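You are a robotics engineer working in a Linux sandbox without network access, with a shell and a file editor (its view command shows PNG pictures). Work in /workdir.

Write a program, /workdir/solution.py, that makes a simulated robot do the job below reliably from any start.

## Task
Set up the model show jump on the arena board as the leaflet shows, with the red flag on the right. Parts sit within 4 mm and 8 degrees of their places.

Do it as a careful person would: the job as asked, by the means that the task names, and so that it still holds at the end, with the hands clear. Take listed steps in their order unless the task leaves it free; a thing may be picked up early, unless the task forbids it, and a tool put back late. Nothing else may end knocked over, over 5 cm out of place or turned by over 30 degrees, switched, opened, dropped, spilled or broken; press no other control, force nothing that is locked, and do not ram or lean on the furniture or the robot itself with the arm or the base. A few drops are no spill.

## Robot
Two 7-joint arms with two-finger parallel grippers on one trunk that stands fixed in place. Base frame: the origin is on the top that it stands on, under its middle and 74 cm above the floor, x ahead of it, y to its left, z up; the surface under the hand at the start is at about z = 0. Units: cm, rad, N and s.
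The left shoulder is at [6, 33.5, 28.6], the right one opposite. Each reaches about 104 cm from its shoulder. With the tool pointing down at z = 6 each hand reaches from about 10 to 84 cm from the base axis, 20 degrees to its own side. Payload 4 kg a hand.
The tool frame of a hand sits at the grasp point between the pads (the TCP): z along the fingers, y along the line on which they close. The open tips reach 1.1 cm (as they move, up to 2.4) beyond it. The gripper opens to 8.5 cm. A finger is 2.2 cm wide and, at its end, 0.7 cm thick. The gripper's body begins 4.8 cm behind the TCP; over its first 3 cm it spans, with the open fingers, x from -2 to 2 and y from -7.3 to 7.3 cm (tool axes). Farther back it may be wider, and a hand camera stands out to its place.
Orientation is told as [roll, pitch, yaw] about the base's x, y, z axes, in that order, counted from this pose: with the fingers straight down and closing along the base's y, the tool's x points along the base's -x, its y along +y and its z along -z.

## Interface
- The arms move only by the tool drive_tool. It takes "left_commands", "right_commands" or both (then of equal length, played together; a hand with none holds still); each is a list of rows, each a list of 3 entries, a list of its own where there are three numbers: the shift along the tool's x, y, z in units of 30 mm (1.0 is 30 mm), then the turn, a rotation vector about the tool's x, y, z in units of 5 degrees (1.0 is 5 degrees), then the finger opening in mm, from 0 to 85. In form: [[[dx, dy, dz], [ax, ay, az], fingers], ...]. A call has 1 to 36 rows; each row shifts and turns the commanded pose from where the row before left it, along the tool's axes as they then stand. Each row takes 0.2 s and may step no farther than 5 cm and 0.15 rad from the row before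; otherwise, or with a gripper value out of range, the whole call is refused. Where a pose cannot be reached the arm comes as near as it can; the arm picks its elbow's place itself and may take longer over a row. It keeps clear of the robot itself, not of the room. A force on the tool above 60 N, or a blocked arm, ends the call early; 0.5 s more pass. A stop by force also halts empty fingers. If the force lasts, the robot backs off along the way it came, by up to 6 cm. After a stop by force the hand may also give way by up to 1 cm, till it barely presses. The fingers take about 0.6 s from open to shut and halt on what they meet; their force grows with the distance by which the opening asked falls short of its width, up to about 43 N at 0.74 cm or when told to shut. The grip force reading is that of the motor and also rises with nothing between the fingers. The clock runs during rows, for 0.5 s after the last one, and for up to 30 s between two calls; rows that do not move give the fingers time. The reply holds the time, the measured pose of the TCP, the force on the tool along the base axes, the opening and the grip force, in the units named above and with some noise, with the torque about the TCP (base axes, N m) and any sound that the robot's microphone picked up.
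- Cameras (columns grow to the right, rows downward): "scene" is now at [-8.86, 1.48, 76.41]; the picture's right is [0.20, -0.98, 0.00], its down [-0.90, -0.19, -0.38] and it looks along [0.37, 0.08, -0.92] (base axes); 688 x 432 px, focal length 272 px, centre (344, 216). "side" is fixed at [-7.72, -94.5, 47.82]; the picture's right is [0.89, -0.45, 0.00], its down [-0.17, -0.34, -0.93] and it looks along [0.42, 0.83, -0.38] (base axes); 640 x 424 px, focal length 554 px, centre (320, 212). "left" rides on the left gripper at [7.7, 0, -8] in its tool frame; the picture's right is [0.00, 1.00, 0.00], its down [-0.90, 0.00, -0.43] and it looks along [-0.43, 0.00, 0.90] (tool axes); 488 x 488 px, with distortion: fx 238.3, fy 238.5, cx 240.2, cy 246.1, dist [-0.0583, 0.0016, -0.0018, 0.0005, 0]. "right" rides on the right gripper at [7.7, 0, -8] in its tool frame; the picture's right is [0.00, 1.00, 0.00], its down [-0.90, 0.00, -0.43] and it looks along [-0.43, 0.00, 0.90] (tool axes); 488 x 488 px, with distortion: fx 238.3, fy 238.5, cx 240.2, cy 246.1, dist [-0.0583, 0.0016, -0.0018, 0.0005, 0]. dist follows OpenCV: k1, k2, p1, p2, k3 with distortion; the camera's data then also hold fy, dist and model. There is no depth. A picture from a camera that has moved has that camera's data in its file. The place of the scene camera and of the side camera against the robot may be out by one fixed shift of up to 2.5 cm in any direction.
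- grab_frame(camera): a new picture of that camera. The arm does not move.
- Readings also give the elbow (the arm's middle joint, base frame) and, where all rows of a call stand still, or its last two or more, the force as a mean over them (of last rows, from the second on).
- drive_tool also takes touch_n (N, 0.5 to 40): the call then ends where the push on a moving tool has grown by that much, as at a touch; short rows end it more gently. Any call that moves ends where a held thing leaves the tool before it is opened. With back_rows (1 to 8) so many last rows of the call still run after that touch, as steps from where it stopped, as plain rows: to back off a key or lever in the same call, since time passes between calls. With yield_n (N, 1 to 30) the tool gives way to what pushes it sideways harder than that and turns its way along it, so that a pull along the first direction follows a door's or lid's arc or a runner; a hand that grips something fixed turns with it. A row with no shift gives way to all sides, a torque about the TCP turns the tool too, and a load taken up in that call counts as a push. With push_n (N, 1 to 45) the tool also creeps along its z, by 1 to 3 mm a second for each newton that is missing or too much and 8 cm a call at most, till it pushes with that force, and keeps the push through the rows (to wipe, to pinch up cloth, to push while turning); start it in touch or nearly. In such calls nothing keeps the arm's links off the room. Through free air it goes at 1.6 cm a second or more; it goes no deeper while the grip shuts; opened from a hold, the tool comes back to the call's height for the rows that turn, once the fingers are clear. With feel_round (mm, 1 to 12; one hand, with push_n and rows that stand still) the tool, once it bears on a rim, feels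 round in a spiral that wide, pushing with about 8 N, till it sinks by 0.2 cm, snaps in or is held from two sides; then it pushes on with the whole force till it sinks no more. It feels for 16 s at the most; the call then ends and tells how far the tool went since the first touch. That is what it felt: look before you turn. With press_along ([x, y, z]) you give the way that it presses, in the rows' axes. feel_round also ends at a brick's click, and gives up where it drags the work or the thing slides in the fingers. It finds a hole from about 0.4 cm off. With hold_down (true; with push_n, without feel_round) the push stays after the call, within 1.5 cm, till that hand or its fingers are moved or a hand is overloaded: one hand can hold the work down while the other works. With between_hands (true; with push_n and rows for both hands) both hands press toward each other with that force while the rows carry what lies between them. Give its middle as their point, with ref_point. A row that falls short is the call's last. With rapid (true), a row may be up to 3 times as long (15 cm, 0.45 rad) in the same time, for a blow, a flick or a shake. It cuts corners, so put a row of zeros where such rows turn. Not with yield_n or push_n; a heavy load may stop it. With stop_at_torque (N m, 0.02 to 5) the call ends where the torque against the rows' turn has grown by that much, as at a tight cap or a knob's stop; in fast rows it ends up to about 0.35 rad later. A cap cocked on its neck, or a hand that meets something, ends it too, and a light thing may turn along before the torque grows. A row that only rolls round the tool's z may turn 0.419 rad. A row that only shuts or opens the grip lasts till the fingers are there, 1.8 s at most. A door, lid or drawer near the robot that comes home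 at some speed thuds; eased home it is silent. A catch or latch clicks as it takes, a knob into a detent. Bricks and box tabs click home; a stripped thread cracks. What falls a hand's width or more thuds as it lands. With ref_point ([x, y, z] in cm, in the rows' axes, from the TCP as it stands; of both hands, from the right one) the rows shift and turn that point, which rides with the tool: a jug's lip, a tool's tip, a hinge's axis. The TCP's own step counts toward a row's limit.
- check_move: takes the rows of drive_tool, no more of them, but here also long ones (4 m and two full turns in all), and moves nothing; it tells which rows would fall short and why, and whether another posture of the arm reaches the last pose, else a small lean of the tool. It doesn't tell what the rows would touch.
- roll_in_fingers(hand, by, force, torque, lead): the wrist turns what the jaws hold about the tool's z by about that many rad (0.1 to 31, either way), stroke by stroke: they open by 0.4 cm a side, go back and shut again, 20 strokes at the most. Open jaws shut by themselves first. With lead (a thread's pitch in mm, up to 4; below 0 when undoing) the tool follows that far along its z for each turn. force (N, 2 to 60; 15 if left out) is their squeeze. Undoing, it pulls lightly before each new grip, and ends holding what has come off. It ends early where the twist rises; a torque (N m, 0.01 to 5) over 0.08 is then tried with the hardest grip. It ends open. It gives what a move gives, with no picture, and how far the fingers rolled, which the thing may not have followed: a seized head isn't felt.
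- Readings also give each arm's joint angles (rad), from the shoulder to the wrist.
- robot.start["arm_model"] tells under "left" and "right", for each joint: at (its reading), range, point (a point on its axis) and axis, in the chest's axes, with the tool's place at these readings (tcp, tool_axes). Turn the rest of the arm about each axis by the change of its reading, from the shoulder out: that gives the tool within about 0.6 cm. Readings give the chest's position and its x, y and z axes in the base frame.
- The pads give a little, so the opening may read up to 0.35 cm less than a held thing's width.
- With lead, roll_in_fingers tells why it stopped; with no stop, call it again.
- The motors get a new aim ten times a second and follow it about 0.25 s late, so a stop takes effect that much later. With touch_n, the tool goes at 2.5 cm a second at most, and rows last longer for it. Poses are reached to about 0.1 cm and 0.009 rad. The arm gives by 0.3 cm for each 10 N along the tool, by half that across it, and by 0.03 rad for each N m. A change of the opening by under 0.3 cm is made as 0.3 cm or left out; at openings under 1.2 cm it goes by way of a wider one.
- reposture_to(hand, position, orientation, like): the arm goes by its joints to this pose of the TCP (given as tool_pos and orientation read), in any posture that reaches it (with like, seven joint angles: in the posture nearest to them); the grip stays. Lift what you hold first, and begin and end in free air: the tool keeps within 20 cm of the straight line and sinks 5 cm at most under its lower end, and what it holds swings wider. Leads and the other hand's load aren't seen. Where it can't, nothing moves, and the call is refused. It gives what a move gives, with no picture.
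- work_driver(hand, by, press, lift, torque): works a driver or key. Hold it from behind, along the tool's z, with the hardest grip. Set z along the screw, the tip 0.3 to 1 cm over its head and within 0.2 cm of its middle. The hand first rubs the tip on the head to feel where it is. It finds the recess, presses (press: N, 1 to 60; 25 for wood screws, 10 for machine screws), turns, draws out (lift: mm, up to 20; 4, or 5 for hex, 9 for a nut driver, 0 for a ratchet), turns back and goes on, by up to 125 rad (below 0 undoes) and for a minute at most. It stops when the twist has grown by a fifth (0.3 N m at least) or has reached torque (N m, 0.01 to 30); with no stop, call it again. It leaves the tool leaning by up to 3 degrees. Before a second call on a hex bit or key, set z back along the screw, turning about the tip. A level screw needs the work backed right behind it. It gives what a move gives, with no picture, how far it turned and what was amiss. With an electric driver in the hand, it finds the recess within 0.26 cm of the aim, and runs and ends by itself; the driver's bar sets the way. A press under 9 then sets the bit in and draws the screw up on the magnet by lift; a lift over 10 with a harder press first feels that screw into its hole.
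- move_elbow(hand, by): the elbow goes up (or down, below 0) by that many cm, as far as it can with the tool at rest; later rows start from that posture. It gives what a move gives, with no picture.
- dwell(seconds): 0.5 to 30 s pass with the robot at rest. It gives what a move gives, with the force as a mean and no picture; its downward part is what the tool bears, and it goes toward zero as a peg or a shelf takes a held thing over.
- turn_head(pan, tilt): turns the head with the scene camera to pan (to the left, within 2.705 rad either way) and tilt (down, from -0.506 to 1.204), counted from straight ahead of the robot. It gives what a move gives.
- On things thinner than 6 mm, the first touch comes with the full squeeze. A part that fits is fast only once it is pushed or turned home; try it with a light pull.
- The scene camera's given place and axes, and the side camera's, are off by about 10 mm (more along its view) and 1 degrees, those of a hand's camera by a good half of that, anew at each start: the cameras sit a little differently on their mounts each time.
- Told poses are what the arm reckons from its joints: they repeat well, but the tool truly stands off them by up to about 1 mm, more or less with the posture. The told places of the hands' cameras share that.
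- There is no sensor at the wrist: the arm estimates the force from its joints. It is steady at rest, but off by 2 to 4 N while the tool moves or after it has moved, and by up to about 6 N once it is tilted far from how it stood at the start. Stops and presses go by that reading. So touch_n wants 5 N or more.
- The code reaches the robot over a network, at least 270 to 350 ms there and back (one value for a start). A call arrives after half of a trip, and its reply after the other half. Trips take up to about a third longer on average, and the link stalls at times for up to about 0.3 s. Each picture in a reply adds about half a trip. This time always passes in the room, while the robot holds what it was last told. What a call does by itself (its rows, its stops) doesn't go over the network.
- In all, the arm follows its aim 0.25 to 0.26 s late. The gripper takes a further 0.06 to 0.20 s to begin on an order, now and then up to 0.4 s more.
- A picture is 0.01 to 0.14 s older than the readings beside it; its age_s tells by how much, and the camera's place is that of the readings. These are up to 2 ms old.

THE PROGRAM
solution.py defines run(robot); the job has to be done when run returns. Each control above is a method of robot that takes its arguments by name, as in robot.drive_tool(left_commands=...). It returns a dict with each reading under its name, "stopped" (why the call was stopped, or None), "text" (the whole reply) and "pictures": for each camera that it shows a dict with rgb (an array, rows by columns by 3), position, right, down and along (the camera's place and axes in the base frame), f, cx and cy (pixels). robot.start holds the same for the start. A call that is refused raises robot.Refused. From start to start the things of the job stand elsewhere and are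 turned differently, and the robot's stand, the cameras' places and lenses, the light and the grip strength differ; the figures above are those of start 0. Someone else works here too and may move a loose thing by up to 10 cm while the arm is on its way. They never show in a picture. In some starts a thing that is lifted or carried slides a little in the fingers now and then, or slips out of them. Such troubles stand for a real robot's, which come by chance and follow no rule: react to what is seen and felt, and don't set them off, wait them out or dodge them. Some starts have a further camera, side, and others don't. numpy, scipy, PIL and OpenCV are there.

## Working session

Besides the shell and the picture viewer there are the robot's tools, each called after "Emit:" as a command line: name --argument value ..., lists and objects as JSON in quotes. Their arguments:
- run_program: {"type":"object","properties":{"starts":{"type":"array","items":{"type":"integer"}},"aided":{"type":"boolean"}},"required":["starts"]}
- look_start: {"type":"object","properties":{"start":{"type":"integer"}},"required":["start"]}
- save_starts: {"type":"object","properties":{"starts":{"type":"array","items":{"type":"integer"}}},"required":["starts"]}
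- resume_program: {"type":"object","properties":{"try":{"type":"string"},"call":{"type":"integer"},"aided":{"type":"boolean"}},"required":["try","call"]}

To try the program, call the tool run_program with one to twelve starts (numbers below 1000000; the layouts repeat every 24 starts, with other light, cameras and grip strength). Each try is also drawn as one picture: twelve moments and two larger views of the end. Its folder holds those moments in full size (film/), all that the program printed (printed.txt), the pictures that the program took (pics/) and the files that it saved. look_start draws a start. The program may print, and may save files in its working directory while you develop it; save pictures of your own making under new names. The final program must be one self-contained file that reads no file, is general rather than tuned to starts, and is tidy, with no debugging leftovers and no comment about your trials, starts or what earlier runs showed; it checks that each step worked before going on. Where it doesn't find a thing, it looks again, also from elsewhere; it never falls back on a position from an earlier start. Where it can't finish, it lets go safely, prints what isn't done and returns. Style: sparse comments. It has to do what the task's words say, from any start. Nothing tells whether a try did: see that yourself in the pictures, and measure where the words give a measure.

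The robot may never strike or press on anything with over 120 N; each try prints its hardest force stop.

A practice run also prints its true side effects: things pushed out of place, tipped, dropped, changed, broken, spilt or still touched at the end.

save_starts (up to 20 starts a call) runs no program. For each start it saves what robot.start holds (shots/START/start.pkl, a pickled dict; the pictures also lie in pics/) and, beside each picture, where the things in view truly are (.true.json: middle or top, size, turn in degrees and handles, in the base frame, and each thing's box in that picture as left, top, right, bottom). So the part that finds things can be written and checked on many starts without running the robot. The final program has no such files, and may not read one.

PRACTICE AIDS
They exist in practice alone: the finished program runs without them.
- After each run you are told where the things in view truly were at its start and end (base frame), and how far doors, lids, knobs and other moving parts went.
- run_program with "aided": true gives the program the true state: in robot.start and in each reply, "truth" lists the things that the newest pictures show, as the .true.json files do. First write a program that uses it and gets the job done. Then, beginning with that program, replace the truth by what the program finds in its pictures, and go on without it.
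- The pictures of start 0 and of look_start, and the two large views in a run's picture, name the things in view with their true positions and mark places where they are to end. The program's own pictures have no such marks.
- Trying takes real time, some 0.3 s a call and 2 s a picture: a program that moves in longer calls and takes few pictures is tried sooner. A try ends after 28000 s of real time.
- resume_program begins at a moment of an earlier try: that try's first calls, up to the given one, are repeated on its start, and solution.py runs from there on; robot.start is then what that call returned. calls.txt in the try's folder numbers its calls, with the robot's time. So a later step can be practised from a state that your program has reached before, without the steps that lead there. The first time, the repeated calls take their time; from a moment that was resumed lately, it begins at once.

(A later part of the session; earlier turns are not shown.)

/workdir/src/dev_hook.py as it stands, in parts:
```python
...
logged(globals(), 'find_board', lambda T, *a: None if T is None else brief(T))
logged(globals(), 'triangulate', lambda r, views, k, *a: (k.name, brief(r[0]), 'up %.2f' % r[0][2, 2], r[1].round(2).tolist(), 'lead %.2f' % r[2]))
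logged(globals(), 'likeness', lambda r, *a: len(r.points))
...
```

Emit:
run_program --starts '[3,5]' --aided true

```text
start 3: the program crashed; ended at 3203 s after 1033 calls; force stops 0; side effects: none; picture: runs/020_start3/film.png
truly, at the start (base frame, cm): arena board middle [26.4, 14.3, 0.9], turned -13.0 degrees; short standard middle [37.0, 46.0, 6.6], turned -92.0 degrees; jump cup middle [26.9, -5.0, 0.8], turned 139.0 degrees; short standard middle [36.5, 34.8, 6.6], turned -92.0 degrees; jump cup middle [56.1, -17.0, 0.8], turned -92.0 degrees; red striped pole middle [24.1, 48.2, 1.8], turned -81.0 degrees; tall standard middle [37.2, 51.6, 8.6], turned -92.0 degrees; jump cup middle [17.9, -5.9, 0.8], turned 121.0 degrees; tall standard middle [36.8, 40.4, 8.6], turned -92.0 degrees; jump cup middle [12.7, -25.5, 0.8], turned 118.0 degrees; blue striped pole middle [29.1, 49.1, 1.8], turned -81.0 degrees; brick wall middle [26.6, -18.6, 2.5], turned 110.0 degrees; flower planter middle [38.8, -34.6, 1.6], turned 159.0 degrees; white flag middle [55.5, -7.5, 3.0], turned -74.0 degrees; flower planter middle [39.4, -5.5, 1.6], turned -5.0 degrees; red flag middle [48.5, -11.1, 3.0], turned -55.0 degrees
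truly, at the end (base frame, cm): arena board middle [26.6, 14.1, 0.9], turned -12.0 degrees; short standard middle [37.0, 46.0, 6.6], turned -92.0 degrees; jump cup middle [4.3, -22.7, 0.8], turned -95.0 degrees; short standard middle [36.5, 34.8, 6.6], turned -92.0 degrees; jump cup middle [56.1, -17.0, 0.8], turned -92.0 degrees; red striped pole middle [24.1, 48.2, 1.8], turned -81.0 degrees; tall standard middle [37.2, 51.6, 8.6], turned -92.0 degrees; jump cup middle [17.9, -5.9, 0.8], turned 121.0 degrees; tall standard middle [36.8, 40.4, 8.6], turned -92.0 degrees; jump cup middle [12.7, -25.5, 0.8], turned 118.0 degrees; blue striped pole middle [29.1, 49.1, 1.8], turned -81.0 degrees; brick wall middle [26.6, 14.2, 3.8], turned 168.0 degrees; flower planter middle [20.5, 9.8, 2.9], turned 168.0 degrees; white flag middle [55.5, -7.5, 3.0], turned -74.0 degrees; flower planter middle [30.3, 7.8, 2.9], turned 168.0 degrees; red flag middle [48.5, -11.1, 3.0], turned -55.0 degrees
Trying again: the wall slipped out of the fingers.
Trying again: the fingers missed the wall.
Trying again: the wall slipped out of the fingers.
Trying again: the wall wasn't seen well enough to take.
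Trying again: the wall wasn't made out in the fingers.
Trying again: the planter slipped out of the fingers.
dev cap

start 5: the program ran to its end; ended at 1767 s after 584 calls; force stops 0; side effects: none; picture: runs/020_start5/film.png
truly, at the start (base frame, cm): arena board middle [32.7, 17.8, 0.9], turned -99.0 degrees; short standard middle [39.1, 55.0, 6.6], turned -65.0 degrees; jump cup middle [49.3, 0.4, 0.8], turned -105.0 degrees; short standard middle [43.9, 44.9, 6.6], turned -65.0 degrees; jump cup middle [47.9, 7.4, 0.8], turned -94.0 degrees; red striped pole middle [15.7, 49.3, 1.8], turned -71.0 degrees; tall standard middle [36.7, 60.1, 8.6], turned -65.0 degrees; jump cup middle [5.5, -8.8, 0.8], turned -126.0 degrees; tall standard middle [41.5, 49.9, 8.6], turned -65.0 degrees; jump cup middle [38.0, -25.9, 0.8], turned -113.0 degrees; blue striped pole middle [20.4, 51.0, 1.8], turned -71.0 degrees; brick wall middle [18.6, -8.0, 2.5], turned 147.0 degrees; flower planter middle [22.2, -26.6, 1.6], turned 158.0 degrees; white flag middle [61.7, -2.9, 3.0], turned -14.0 degrees; flower planter middle [30.8, -12.2, 1.6], turned -68.0 degrees; red flag middle [47.1, -16.8, 3.0], turned 93.0 degrees
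truly, at the end (base frame, cm): arena board middle [32.7, 17.8, 0.9], turned -99.0 degrees; short standard middle [30.5, 4.5, 6.7], turned 81.0 degrees; jump cup middle [36.8, 4.5, 11.9], turned 81.0 degrees; short standard middle [34.9, 31.1, 6.7], turned -99.0 degrees; jump cup middle [30.7, 5.5, 8.9], turned 81.0 degrees; red striped pole middle [35.8, 51.2, 0.6], turned -70.0 degrees; tall standard middle [36.6, 3.5, 8.7], turned 81.0 degrees; jump cup middle [34.8, 30.1, 8.9], turned -99.0 degrees; tall standard middle [41.0, 30.1, 8.7], turned 81.0 degrees; jump cup middle [40.8, 29.0, 11.9], turned -99.0 degrees; blue striped pole middle [20.5, 51.0, 1.8], turned -71.0 degrees; brick wall middle [32.7, 17.7, 3.8], turned -99.0 degrees; flower planter middle [26.4, 13.8, 2.9], turned -99.0 degrees; white flag middle [61.7, -2.9, 3.0], turned -14.0 degrees; flower planter middle [28.0, 23.6, 2.9], turned 81.0 degrees; red flag middle [40.5, -6.1, 1.2], turned -180.0 degrees
Trying again: the planter slipped out of the fingers.
Trying again: the fingers missed the planter.
Trying again: the planter slipped out of the fingers.
Trying again: no way to take the planter.
Trying again: no way to take the planter.
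Trying again: no way to take the planter.
Trying again: no way to take the planter.
Trying again: no way to take the planter.
Trying again: no way to take the planter.
Trying again: no way to take the planter.
Trying again: the short standard slipped out of the fingers.
Trying again: the tall standard slipped out of the fingers.
Trying again: the cup slipped out of the fingers.
Trying again: the cup slipped out of the fingers.
Trying again: the cup slipped out of the fingers.
Trying again: the red pole slipped out of the fingers.
Trying again: no way to take the red pole.
Trying again: no way to take the red pole.
Trying again: no way to take the red pole.
Trying again: no way to take the red pole.
Trying again: no way to take the red pole.
Trying again: no way to take the red pole.
Trying again: no way to take the red pole.
Stopping: no way to take the red pole.
Not done: the red pole, the blue pole, the red flag, the white flag.
sim 1767 s, real 1543 s, 197 pictures
```

```bash
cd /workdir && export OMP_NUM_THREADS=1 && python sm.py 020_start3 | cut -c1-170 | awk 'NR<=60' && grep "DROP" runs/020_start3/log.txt
```

```text
== 020_start3
31/113s wall l w2.2 t0> -0.2 looks10 g0.79/159 | low 1.00 
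    37/131s Trying again: the wall slipped out of the fingers.
      45/150s ('wall', '[25.51 -5.4   1.06] y152.8 t82.3', 'up 0.13', [0.5099999904632568, 0.3700000047683716, 0.5400000214576721], 'lead 0.29') (1.9s)
      47/156s ('wall', '[27.49 -1.5   1.2 ] y-27.2 t88.8', 'up 0.02', [0.5299999713897705, 0.5400000214576721, 0.9100000262260437, 0.8999999761581421], 
      61/204s ('wall', '[27.47 -1.48  1.16] y-27.2 t90.0', 'up 0.00', [0.5600000023841858, 0.6299999952316284, 0.7699999809265137], 'lead 0.39') (1.8s)
      63/213s ('wall', '[27.49 -1.48  1.08] y-27.4 t87.4', 'up 0.05', [0.5600000023841858, 0.5899999737739563, 0.75, 0.6399999856948853], 'lead 0.34') (
      68/229s ('wall', '[27.47 -1.47  1.05] y-27.3 t87.5', 'up 0.04', [0.5699999928474426, 0.550000011920929, 0.7099999785423279, 0.6399999856948853, 0.
71/247s wall r w5.0 t2>STAGE 0.6 looks3 g0.65/261 | low 0.94 
      91/303s ('wall', '[ 32.41 -20.41   1.11] y-134.9 t77.6', 'up -0.22', [0.699999988079071, 0.9200000166893005, 0.7900000214576721], 'lead 0.45') (2.
93/314s planter r w6.0 t0>STAGE -0.6 g0.75/234 | low 0.82 
      111/365s ('wall', '[ 35.81 -23.71   1.15] y-135.1 t89.8', 'up 0.00', [0.5699999928474426, 0.7200000286102295, 0.8100000023841858], 'lead 0.30') (2.
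      113/371s ('wall', '[ 35.81 -23.71   1.11] y45.0 t88.5', 'up 0.03', [0.5400000214576721, 0.6499999761581421, 0.8399999737739563, 0.949999988079071],
115/386s wall r w5.0 t1>STAGE 0.5 g0.69/241 | low 0.95 
      133/433s ('wall', '[ 40.26 -39.91   1.  ] y-45.2 t87.3', 'up 0.05', [0.6700000166893005, 0.47999998927116394, 0.800000011920929], 'lead 0.41') (1.5
135/443s wall r w5.0 t2>STAGE 0.5 g0.64/264 | low 0.90 MOVED 0.43 0.4
      153/495s ('wall', '[ 32.22 -20.08   0.97] y45.2 t88.0', 'up 0.03', [0.699999988079071, 0.6800000071525574, 0.41999998688697815], 'lead 0.51') (1.7s
155/508s wall r w5.0 t2>STAGE 0.5 g0.40/252 | low 0.97 
      173/554s ('wall', '[ 43.76 -36.36   1.04] y134.5 t89.2', 'up -0.01', [0.6800000071525574, 0.75, 0.6899999976158142], 'lead 0.22') (1.8s)
      176/567s ('wall', '[ 43.81 -36.32   1.13] y134.7 t90.0', 'up 0.00', [0.5099999904632568, 0.7900000214576721, 0.5699999928474426, 0.6399999856948853
      178/572s ('wall', '[ 43.8  -36.33   0.98] y134.7 t87.0', 'up 0.05', [0.550000011920929, 0.75, 0.6499999761581421, 0.8100000023841858, 0.70999997854
180/585s wall r w5.0 t3>STAGE 0.5 g0.57/243 | low 0.95 
      200/640s ('wall', '[ 32.31 -20.12   1.01] y45.1 t88.2', 'up 0.03', [0.800000011920929, 0.75, 0.5199999809265137], 'lead 0.43') (1.8s)
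202/654s wall r w5.0 t1>STAGE 0.5 g0.66/239 | low 0.96 
      220/700s ('wall', '[ 43.82 -36.34   1.14] y-45.0 t88.5', 'up -0.03', [0.38999998569488525, 0.7699999809265137, 0.5400000214576721], 'lead 0.32') (1
      223/713s ('wall', '[ 43.85 -36.31   1.21] y-45.2 t88.3', 'up -0.03', [0.5, 0.699999988079071, 0.550000011920929, 0.6100000143051147], 'lead 0.36') 
      225/719s ('wall', '[ 43.85 -36.32   1.19] y134.9 t89.6', 'up -0.01', [0.5, 0.800000011920929, 0.5299999713897705, 0.6399999856948853, 0.62999999523
227/731s wall r w5.0 t0>STAGE 0.5 g0.34 | low 1.00 
    233/750s Trying again: the fingers missed the wall.
239/771s wall r w5.0 t0>STAGE 0.5 g0.58/256 | low 0.98 
      257/823s ('wall', '[ 35.79 -23.64   1.13] y-134.8 t89.8', 'up -0.00', [0.5, 0.7099999785423279, 0.7900000214576721], 'lead 0.41') (1.6s)
259/837s wall r w5.0 t0>STAGE 0.5 g0.45/240 | low 0.96 
      277/887s ('wall', '[ 43.83 -36.24   1.18] y-45.0 t89.4', 'up -0.01', [0.5299999713897705, 0.8299999833106995, 0.6800000071525574], 'lead 0.45') (1.
279/903s wall r w5.0 t0>STAGE 0.5 g0.54/238 | low 0.96 
      297/956s ('wall', '[ 35.76 -23.77   1.15] y-135.4 t89.7', 'up 0.00', [0.6200000047683716, 0.8899999856948853, 0.7400000095367432], 'lead 0.49') (1.
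299/970s wall r w5.0 t0>STAGE 0.5 g0.59/258 | low 0.99 
      318/1023s ('wall', '[ 40.17 -39.75   1.52] y-44.8 t82.7', 'up -0.13', [0.5799999833106995, 0.6399999856948853, 0.6299999952316284], 'lead 0.07') (1.
      320/1028s ('wall', '[ 40.42 -39.65   1.06] y135.1 t78.5', 'up -0.20', [0.36000001430511475, 0.75, 0.6200000047683716, 0.4399999976158142], 'lead 0.6
      330/1061s ('wall', '[ 43.67 -36.21   1.15] y-44.9 t89.5', 'up 0.01', [0.8199999928474426, 0.6399999856948853, 0.699999988079071], 'lead 0.37') (1.8s
      332/1066s ('wall', '[ 43.68 -36.2    1.05] y-44.9 t87.8', 'up 0.04', [0.6000000238418579, 0.5199999809265137, 0.6899999976158142, 0.8399999737739563
335/1085s wall r w5.0 t2>STAGE 0.5 looks3 g0.59/255 | low 0.98 
      353/1136s ('wall', '[ 32.27 -20.12   1.01] y45.2 t88.5', 'up 0.03', [0.7300000190734863, 0.8199999928474426, 0.7400000095367432], 'lead 0.04') (1.5s
      356/1149s ('wall', '[ 35.81 -23.64   1.11] y-134.8 t89.7', 'up -0.00', [0.5699999928474426, 0.800000011920929, 0.7300000190734863, 0.600000023841857
358/1162s wall r w5.0 t0>STAGE 0.7 g0.46/246 | low 0.96 
      380/1225s ('wall', '[ 40.1  -39.79   1.03] y-45.0 t88.4', 'up 0.03', [0.7699999809265137, 0.8199999928474426, 0.5600000023841858], 'lead 0.53') (1.8
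382/1238s wall r w5.0 t1>STAGE 0.5 g0.60/240 | low 0.97 
      400/1288s ('wall', '[ 32.19 -20.1    0.95] y45.1 t86.9', 'up 0.05', [0.6899999976158142, 0.800000011920929, 0.49000000953674316], 'lead 0.71') (1.7s
402/1302s wall r w5.0 t3>STAGE 0.5 g0.62/243 | low 0.86 MOVED 0.51 0.3
      420/1355s ('wall', '[ 40.23 -39.69   1.03] y135.4 t87.9', 'up 0.04', [0.7900000214576721, 0.800000011920929, 0.5699999928474426], 'lead 0.40') (1.9s
      422/1360s ('wall', '[ 40.23 -39.69   1.03] y-44.6 t88.3', 'up 0.03', [0.7200000286102295, 0.7599999904632568, 0.6200000047683716, 0.6000000238418579
426/1379s wall r w5.0 t1>STAGE 0.5 g0.66/252 | low 0.95 MOVED 0.60 0.4
      444/1430s ('wall', '[ 32.24 -20.08   0.95] y45.3 t88.2', 'up 0.03', [0.7599999904632568, 0.7300000190734863, 0.47999998927116394], 'lead 0.60') (2.0
446/1445s wall r w5.0 t1>STAGE 0.5 g0.41/251 | low 0.95 
      464/1498s ('wall', '[ 40.29 -39.72   1.03] y-45.2 t87.8', 'up 0.04', [0.7799999713897705, 0.7799999713897705, 0.5400000214576721], 'lead 0.44') (2.1
466/1512s wall r w5.0 t2>STAGE 0.5 g0.62/258 | low 0.96 
      485/1565s ('wall', '[ 32.34 -20.14   0.95] y45.3 t87.2', 'up 0.05', [0.6700000166893005, 0.7200000286102295, 0.7200000286102295], 'lead 0.41') (1.6s
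487/1580s wall r w5.0 t2>STAGE 0.5 g0.68/247 | low 0.84 MOVED 0.67 0.3
      511/1643s ('wall', '[ 43.37 -36.63   0.88] y-45.4 t85.0', 'up 0.09', [0.5, 0.6000000238418579, 0.3700000047683716], 'lead 0.05') (1.7s)
      513/1648s ('wall', '[ 40.16 -39.78   0.99] y-45.5 t87.7', 'up 0.04', [0.699999988079071, 0.7699999809265137, 0.6100000143051147, 0.7099999785423279]
515/1662s wall r w5.0 t2>STAGE 0.5 g0.45/268 | low 0.97 
36/126s DROP wall row 8 of 16
996/3100s DROP planter row 2 of 22
```

```bash
cd /workdir && export OMP_NUM_THREADS=1 && sed -i "s/r\[1\].round(2).tolist(), 'lead/np.round(r[1].astype(float), 2).tolist(), 'lead/" src/dev_hook.py && python sm.py 020_start3 | sed -E 's/([0-9]\.[0-9]{2})[0-9]{6,}/\1/g' | cut -c1-140 | tail -22; python sm.py 020_start5 | sed -E 's/([0-9]\.[0-9]{2})[0-9]{6,}/\1/g' | cut -c1-150; grep DROP runs/020_start5/log.txt
```

```text
      835/2662s ('wall', '[ 35.5  -14.02   8.95] y-0.7 t88.4', 'up 0.03', [0.55, 0.60, 0.49, 0.62,
      845/2687s ('wall', '[ 35.28 -14.14   9.09] y-176.1 t88.4', 'up -0.03', [0.36, 0.75, 0.34], 'lead 0.55') (1.8s)
      847/2693s ('wall', '[ 35.58 -14.07   9.03] y66.8 t89.9', 'up 0.00', [0.64, 0.76, 0.76, 0.92]
    849/2703s Trying again: the wall wasn't seen well enough to take.
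      857/2725s ('wall', '[ 35.54 -13.52   8.89] y94.9 t89.8', 'up 0.00', [0.66, 0.37, 0.50], 'lead 0.37') (1.7s
      860/2737s ('wall', '[ 35.56 -14.12   9.02] y-7.9 t89.5', 'up 0.01', [0.61, 0.62, 0.66, 0.61]
      873/2773s ('wall', '[ 35.62 -14.     9.05] y103.0 t89.9', 'up -0.00', [0.56, 0.49, 0.64], 'lead 0.66') (1
      883/2801s ('wall', '[ 39.16 -13.31   9.11] y-153.3 t83.1', 'up 0.12', [0.18, 0.23, 0.46], 'lead 0.01') (
      885/2806s ('wall', '[ 38.46 -18.65   9.31] y-113.5 t76.9', 'up -0.23', [0.17, 0.01, 0.27, 0.20
      887/2813s ('wall', '[ 34.33 -17.97  10.52] y67.7 t73.8', 'up -0.28', [0.21, 0.0, 0.34, 0.31, 0.33
      895/2834s ('wall', '[ 35.62 -14.09   9.12] y-53.2 t89.8', 'up -0.00', [0.57, 0.74, 0.57], 'lead 0.54') (1.
898/2852s wall r w2.2 t0>STAGE 0.2 looks28 g0.72/184 | low 0.73 
      917/2904s ('wall', '[ 51.73 -23.9    9.02] y-38.8 t89.8', 'up 0.00', [0.80, 0.66, 0.87], 'lead 0.51') (1.7s
919/2910s wall r w2.2 t45> 2.1 g0.73/219 | low 0.29 
    931/2939s Trying again: the wall wasn't made out in the fingers.
 SLOT('wall', False | low 0.31 
951/2989s wall r w2.2 t0> -0.4 g0.92/175 [0.10 0.02] | low 0.74 MOVED 0.21 1.9
968/3025s planter r w6.0 t0> -0.5 g0.83/241 [0.51 0.11] [0.38 0.10] FEEL [0.12 0.05] | low 0.68 MOVED 0.41 0.3
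991/3087s planter r w6.0 t0> -0.2 g0.62/244 | low 1.00 
    997/3102s Trying again: the planter slipped out of the fingers.
      1006/3125s ('planter', '[ 47.16 -25.78   0.06] y130.7 t1.0', 'up 1.00', [0.76, 0.88, 0.98], 'lead 1.00') (0
1008/3130s planter r w6.0 t0> -0.3 g0.59/246 [0.50 0.01] [0.42 0.07] FEEL [0.09 0.17] | low 0.76 
== 020_start5
42/137s wall r w2.2 t0> -0.1 looks10 g0.95/179 [0.02 0.09] | low 0.48 
63/180s planter r w6.0 t0> -0.4 g0.54/242 | low 1.00 
    69/197s Trying again: the planter slipped out of the fingers.
      79/220s ('planter', '[30.98  1.82  2.85] y-136.2 t87.6', 'up 0.04', [0.83, 0.87, 0.62], 'lead 0.01') (0.
      82/232s ('planter', '[31.02  1.8   2.83] y-136.0 t88.5', 'up 0.03', [0.81, 0.81, 0.60, 0.87
      85/250s ('planter', '[31.02  1.77  2.84] y-136.5 t89.9', 'up 0.00', [0.81, 0.77, 0.73, 0.87
    100/293s Trying again: the fingers missed the planter.
      115/330s ('planter', '[ 27.32 -26.44   0.17] y158.9 t1.6', 'up 1.00', [0.68, 0.87, 0.86], 'lead 1.00') (0
117/334s planter l w6.0 t0> 0.2 looks5 g0.54/238 [0.13 0.03] | low 0.73 
135/381s planter l w6.0 t0>STAGE -0.5 g0.79/165 | low 0.65 
      153/424s ('planter', '[37.95 -7.51  1.06] y179.8 t89.5', 'up 0.01', [0.85, 0.94, 0.83], 'lead 1.00') (0.7s
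155/432s planter l w6.0 t37>STAGE 5.8 g0.91/243 !161/453s[2.618, -5.76] | stopped in row 23 (left hand): the held thing left the tool; the commanded p
    161/453s Trying again: the planter slipped out of the fingers.
      174/488s ('planter', '[ 47.56 -16.     0.93] y99.7 t86.2', 'up 0.07', [0.75, 0.76, 0.81], 'lead 1.00') (0.8s)
    174/488s Trying again: no way to take the planter.
183/530s red flag r w2.09 t0>STAGE -0.6 looks5 | low 0.72 MOVED 0.86 12.0
    207/603s Trying again: no way to take the planter.
    217/637s Trying again: no way to take the planter.
    224/676s Trying again: no way to take the planter.
    228/700s Trying again: no way to take the planter.
    234/733s Trying again: no way to take the planter.
    240/767s Trying again: no way to take the planter.
250/810s planter r w6.0 t0>STAGE 0.8 looks21 g0.59/159 | low 0.74 
      268/859s ('planter', '[58.12 -8.28  1.1 ] y-0.8 t88.9', 'up -0.02', [0.70, 0.80, 0.87], 'lead 0.75') (0.9s
270/871s planter r w6.0 t53>STAGE 4.8 g0.39/186 | low 0.48 
284/911s planter r w6.0 t0> -0.0 g0.70/245 [-0.01 0.07] | low 0.67 
303/962s short standard l w1.4 t0> -0.5 [0.11 0.07] | low 0.98 
320/1000s short standard l w1.4 t0> -0.2 | low 1.00 
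    326/1016s Trying again: the short standard slipped out of the fingers.
      336/1040s ('short standard', '[39.2  54.92  0.71] y-65.1 t11.2', 'up 0.98', [0.75, 0.68, 0.66], 'lead 1.00') (1.7s)
342/1062s short standard l w1.4 t0> -0.1 looks5 g0.72/178 [-0.00 0.08] | low 0.54 
360/1105s tall standard l w1.4 t0> -0.5 g0.97/183 [0.06 0.05] | low 0.75 
377/1146s tall standard l w1.4 t0> -0.1 g0.82/173 | low 1.00 
    383/1165s Trying again: the tall standard slipped out of the fingers.
      393/1188s ('tall standard', '[44.17 34.07  1.11] y-134.7 t89.7', 'up -0.01', [0.85, 0.92, 0.86], 'lead 1.0
395/1195s tall standard l w1.4 t37> 2.1 g0.96/178 [0.13 0.03] | low 0.59 
412/1236s cup l w4.29 t0> -0.5 g0.72/161 [0.00 0.11] | low 0.50 
434/1291s cup l w4.29 t0> -0.5 g0.64/157 | low 1.00 
    440/1309s Trying again: the cup slipped out of the fingers.
      451/1336s ('cup', '[47.26  3.69  0.08] y58.3 t1.1', 'up 1.00', [0.81, 0.77, 0.76], 'lead 0.19') (2.1s)
      453/1342s ('cup', '[47.27  3.69  0.08] y58.4 t0.5', 'up 1.00', [0.81, 0.76, 0.76, 0.83], 'le
      455/1354s ('cup', '[47.27  3.69  0.07] y58.4 t0.6', 'up 1.00', [0.81, 0.77, 0.76, 0.83, 0.64
457/1364s cup l w4.29 t0> -0.5 g0.68/155 [-0.18 0.06] | low 0.68 
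474/1402s cup l w4.29 t12> 0.5 g0.76/155 | low 1.00 
    480/1418s Trying again: the cup slipped out of the fingers.
      488/1436s ('cup', '[  9.52 -14.61   1.65] y102.6 t1.4', 'up -1.00', [0.86, 0.74, 0.85], 'lead 0.85') (2.4s
490/1444s cup l w2.18 t0> 0.8 g0.49/175 [-0.17 0.09] | low 0.68 
507/1490s cup l w4.29 t53>STAGE 3.2 g0.92/159 !513/1513s4.712, -3.665] | stopped in row 28 (left hand): the held thing left the tool; the commanded po
    513/1513s Trying again: the cup slipped out of the fingers.
      524/1541s ('cup', '[31.24 -5.71  0.05] y171.8 t1.1', 'up 1.00', [0.81, 0.79, 0.77], 'lead 0.16') (2.6s)
      526/1548s ('cup', '[31.25 -5.68  0.09] y171.8 t0.3', 'up 1.00', [0.80, 0.81, 0.77, 0.74], 'le
      529/1570s ('cup', '[31.25 -5.68  0.08] y171.8 t1.1', 'up 1.00', [0.81, 0.80, 0.75, 0.74, 0.56
532/1586s cup l w4.29 t0> -0.3 g0.64/190 [0.04 0.06] | low 0.59 
549/1628s red pole l w1.2 t24> 2.0 g0.85/236 | low 1.00 
    555/1644s Trying again: the red pole slipped out of the fingers.
      565/1671s ('red pole', '[35.82 51.15  0.64] y109.9 t3.7', 'up 1.00', [0.75, 0.76, 0.89], 'lead 0.34') (1.4
      568/1683s ('red pole', '[35.81 51.18  0.63] y109.9 t11.1', 'up 0.98', [0.75, 0.80, 0.88, 0.87], 'lead 0.49'
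    568/1683s Trying again: no way to take the red pole.
    571/1699s Trying again: no way to take the red pole.
    573/1711s Trying again: no way to take the red pole.
    575/1719s Trying again: no way to take the red pole.
    577/1726s Trying again: no way to take the red pole.
    579/1733s Trying again: no way to take the red pole.
    581/1746s Trying again: no way to take the red pole.
    583/1758s Stopping: no way to take the red pole.
    584/1767s Not done: the red pole, the blue pole, the red flag, the white flag.
    584/1767s sim 1767 s, real 1543 s, 197 pictures
68/192s DROP planter row 7 of 14
325/1013s DROP short standard row 3 of 31
382/1160s DROP tall standard row 10 of 25
439/1304s DROP cup row 12 of 36
479/1414s DROP cup row 4 of 24
554/1640s DROP red pole row 7 of 23
```

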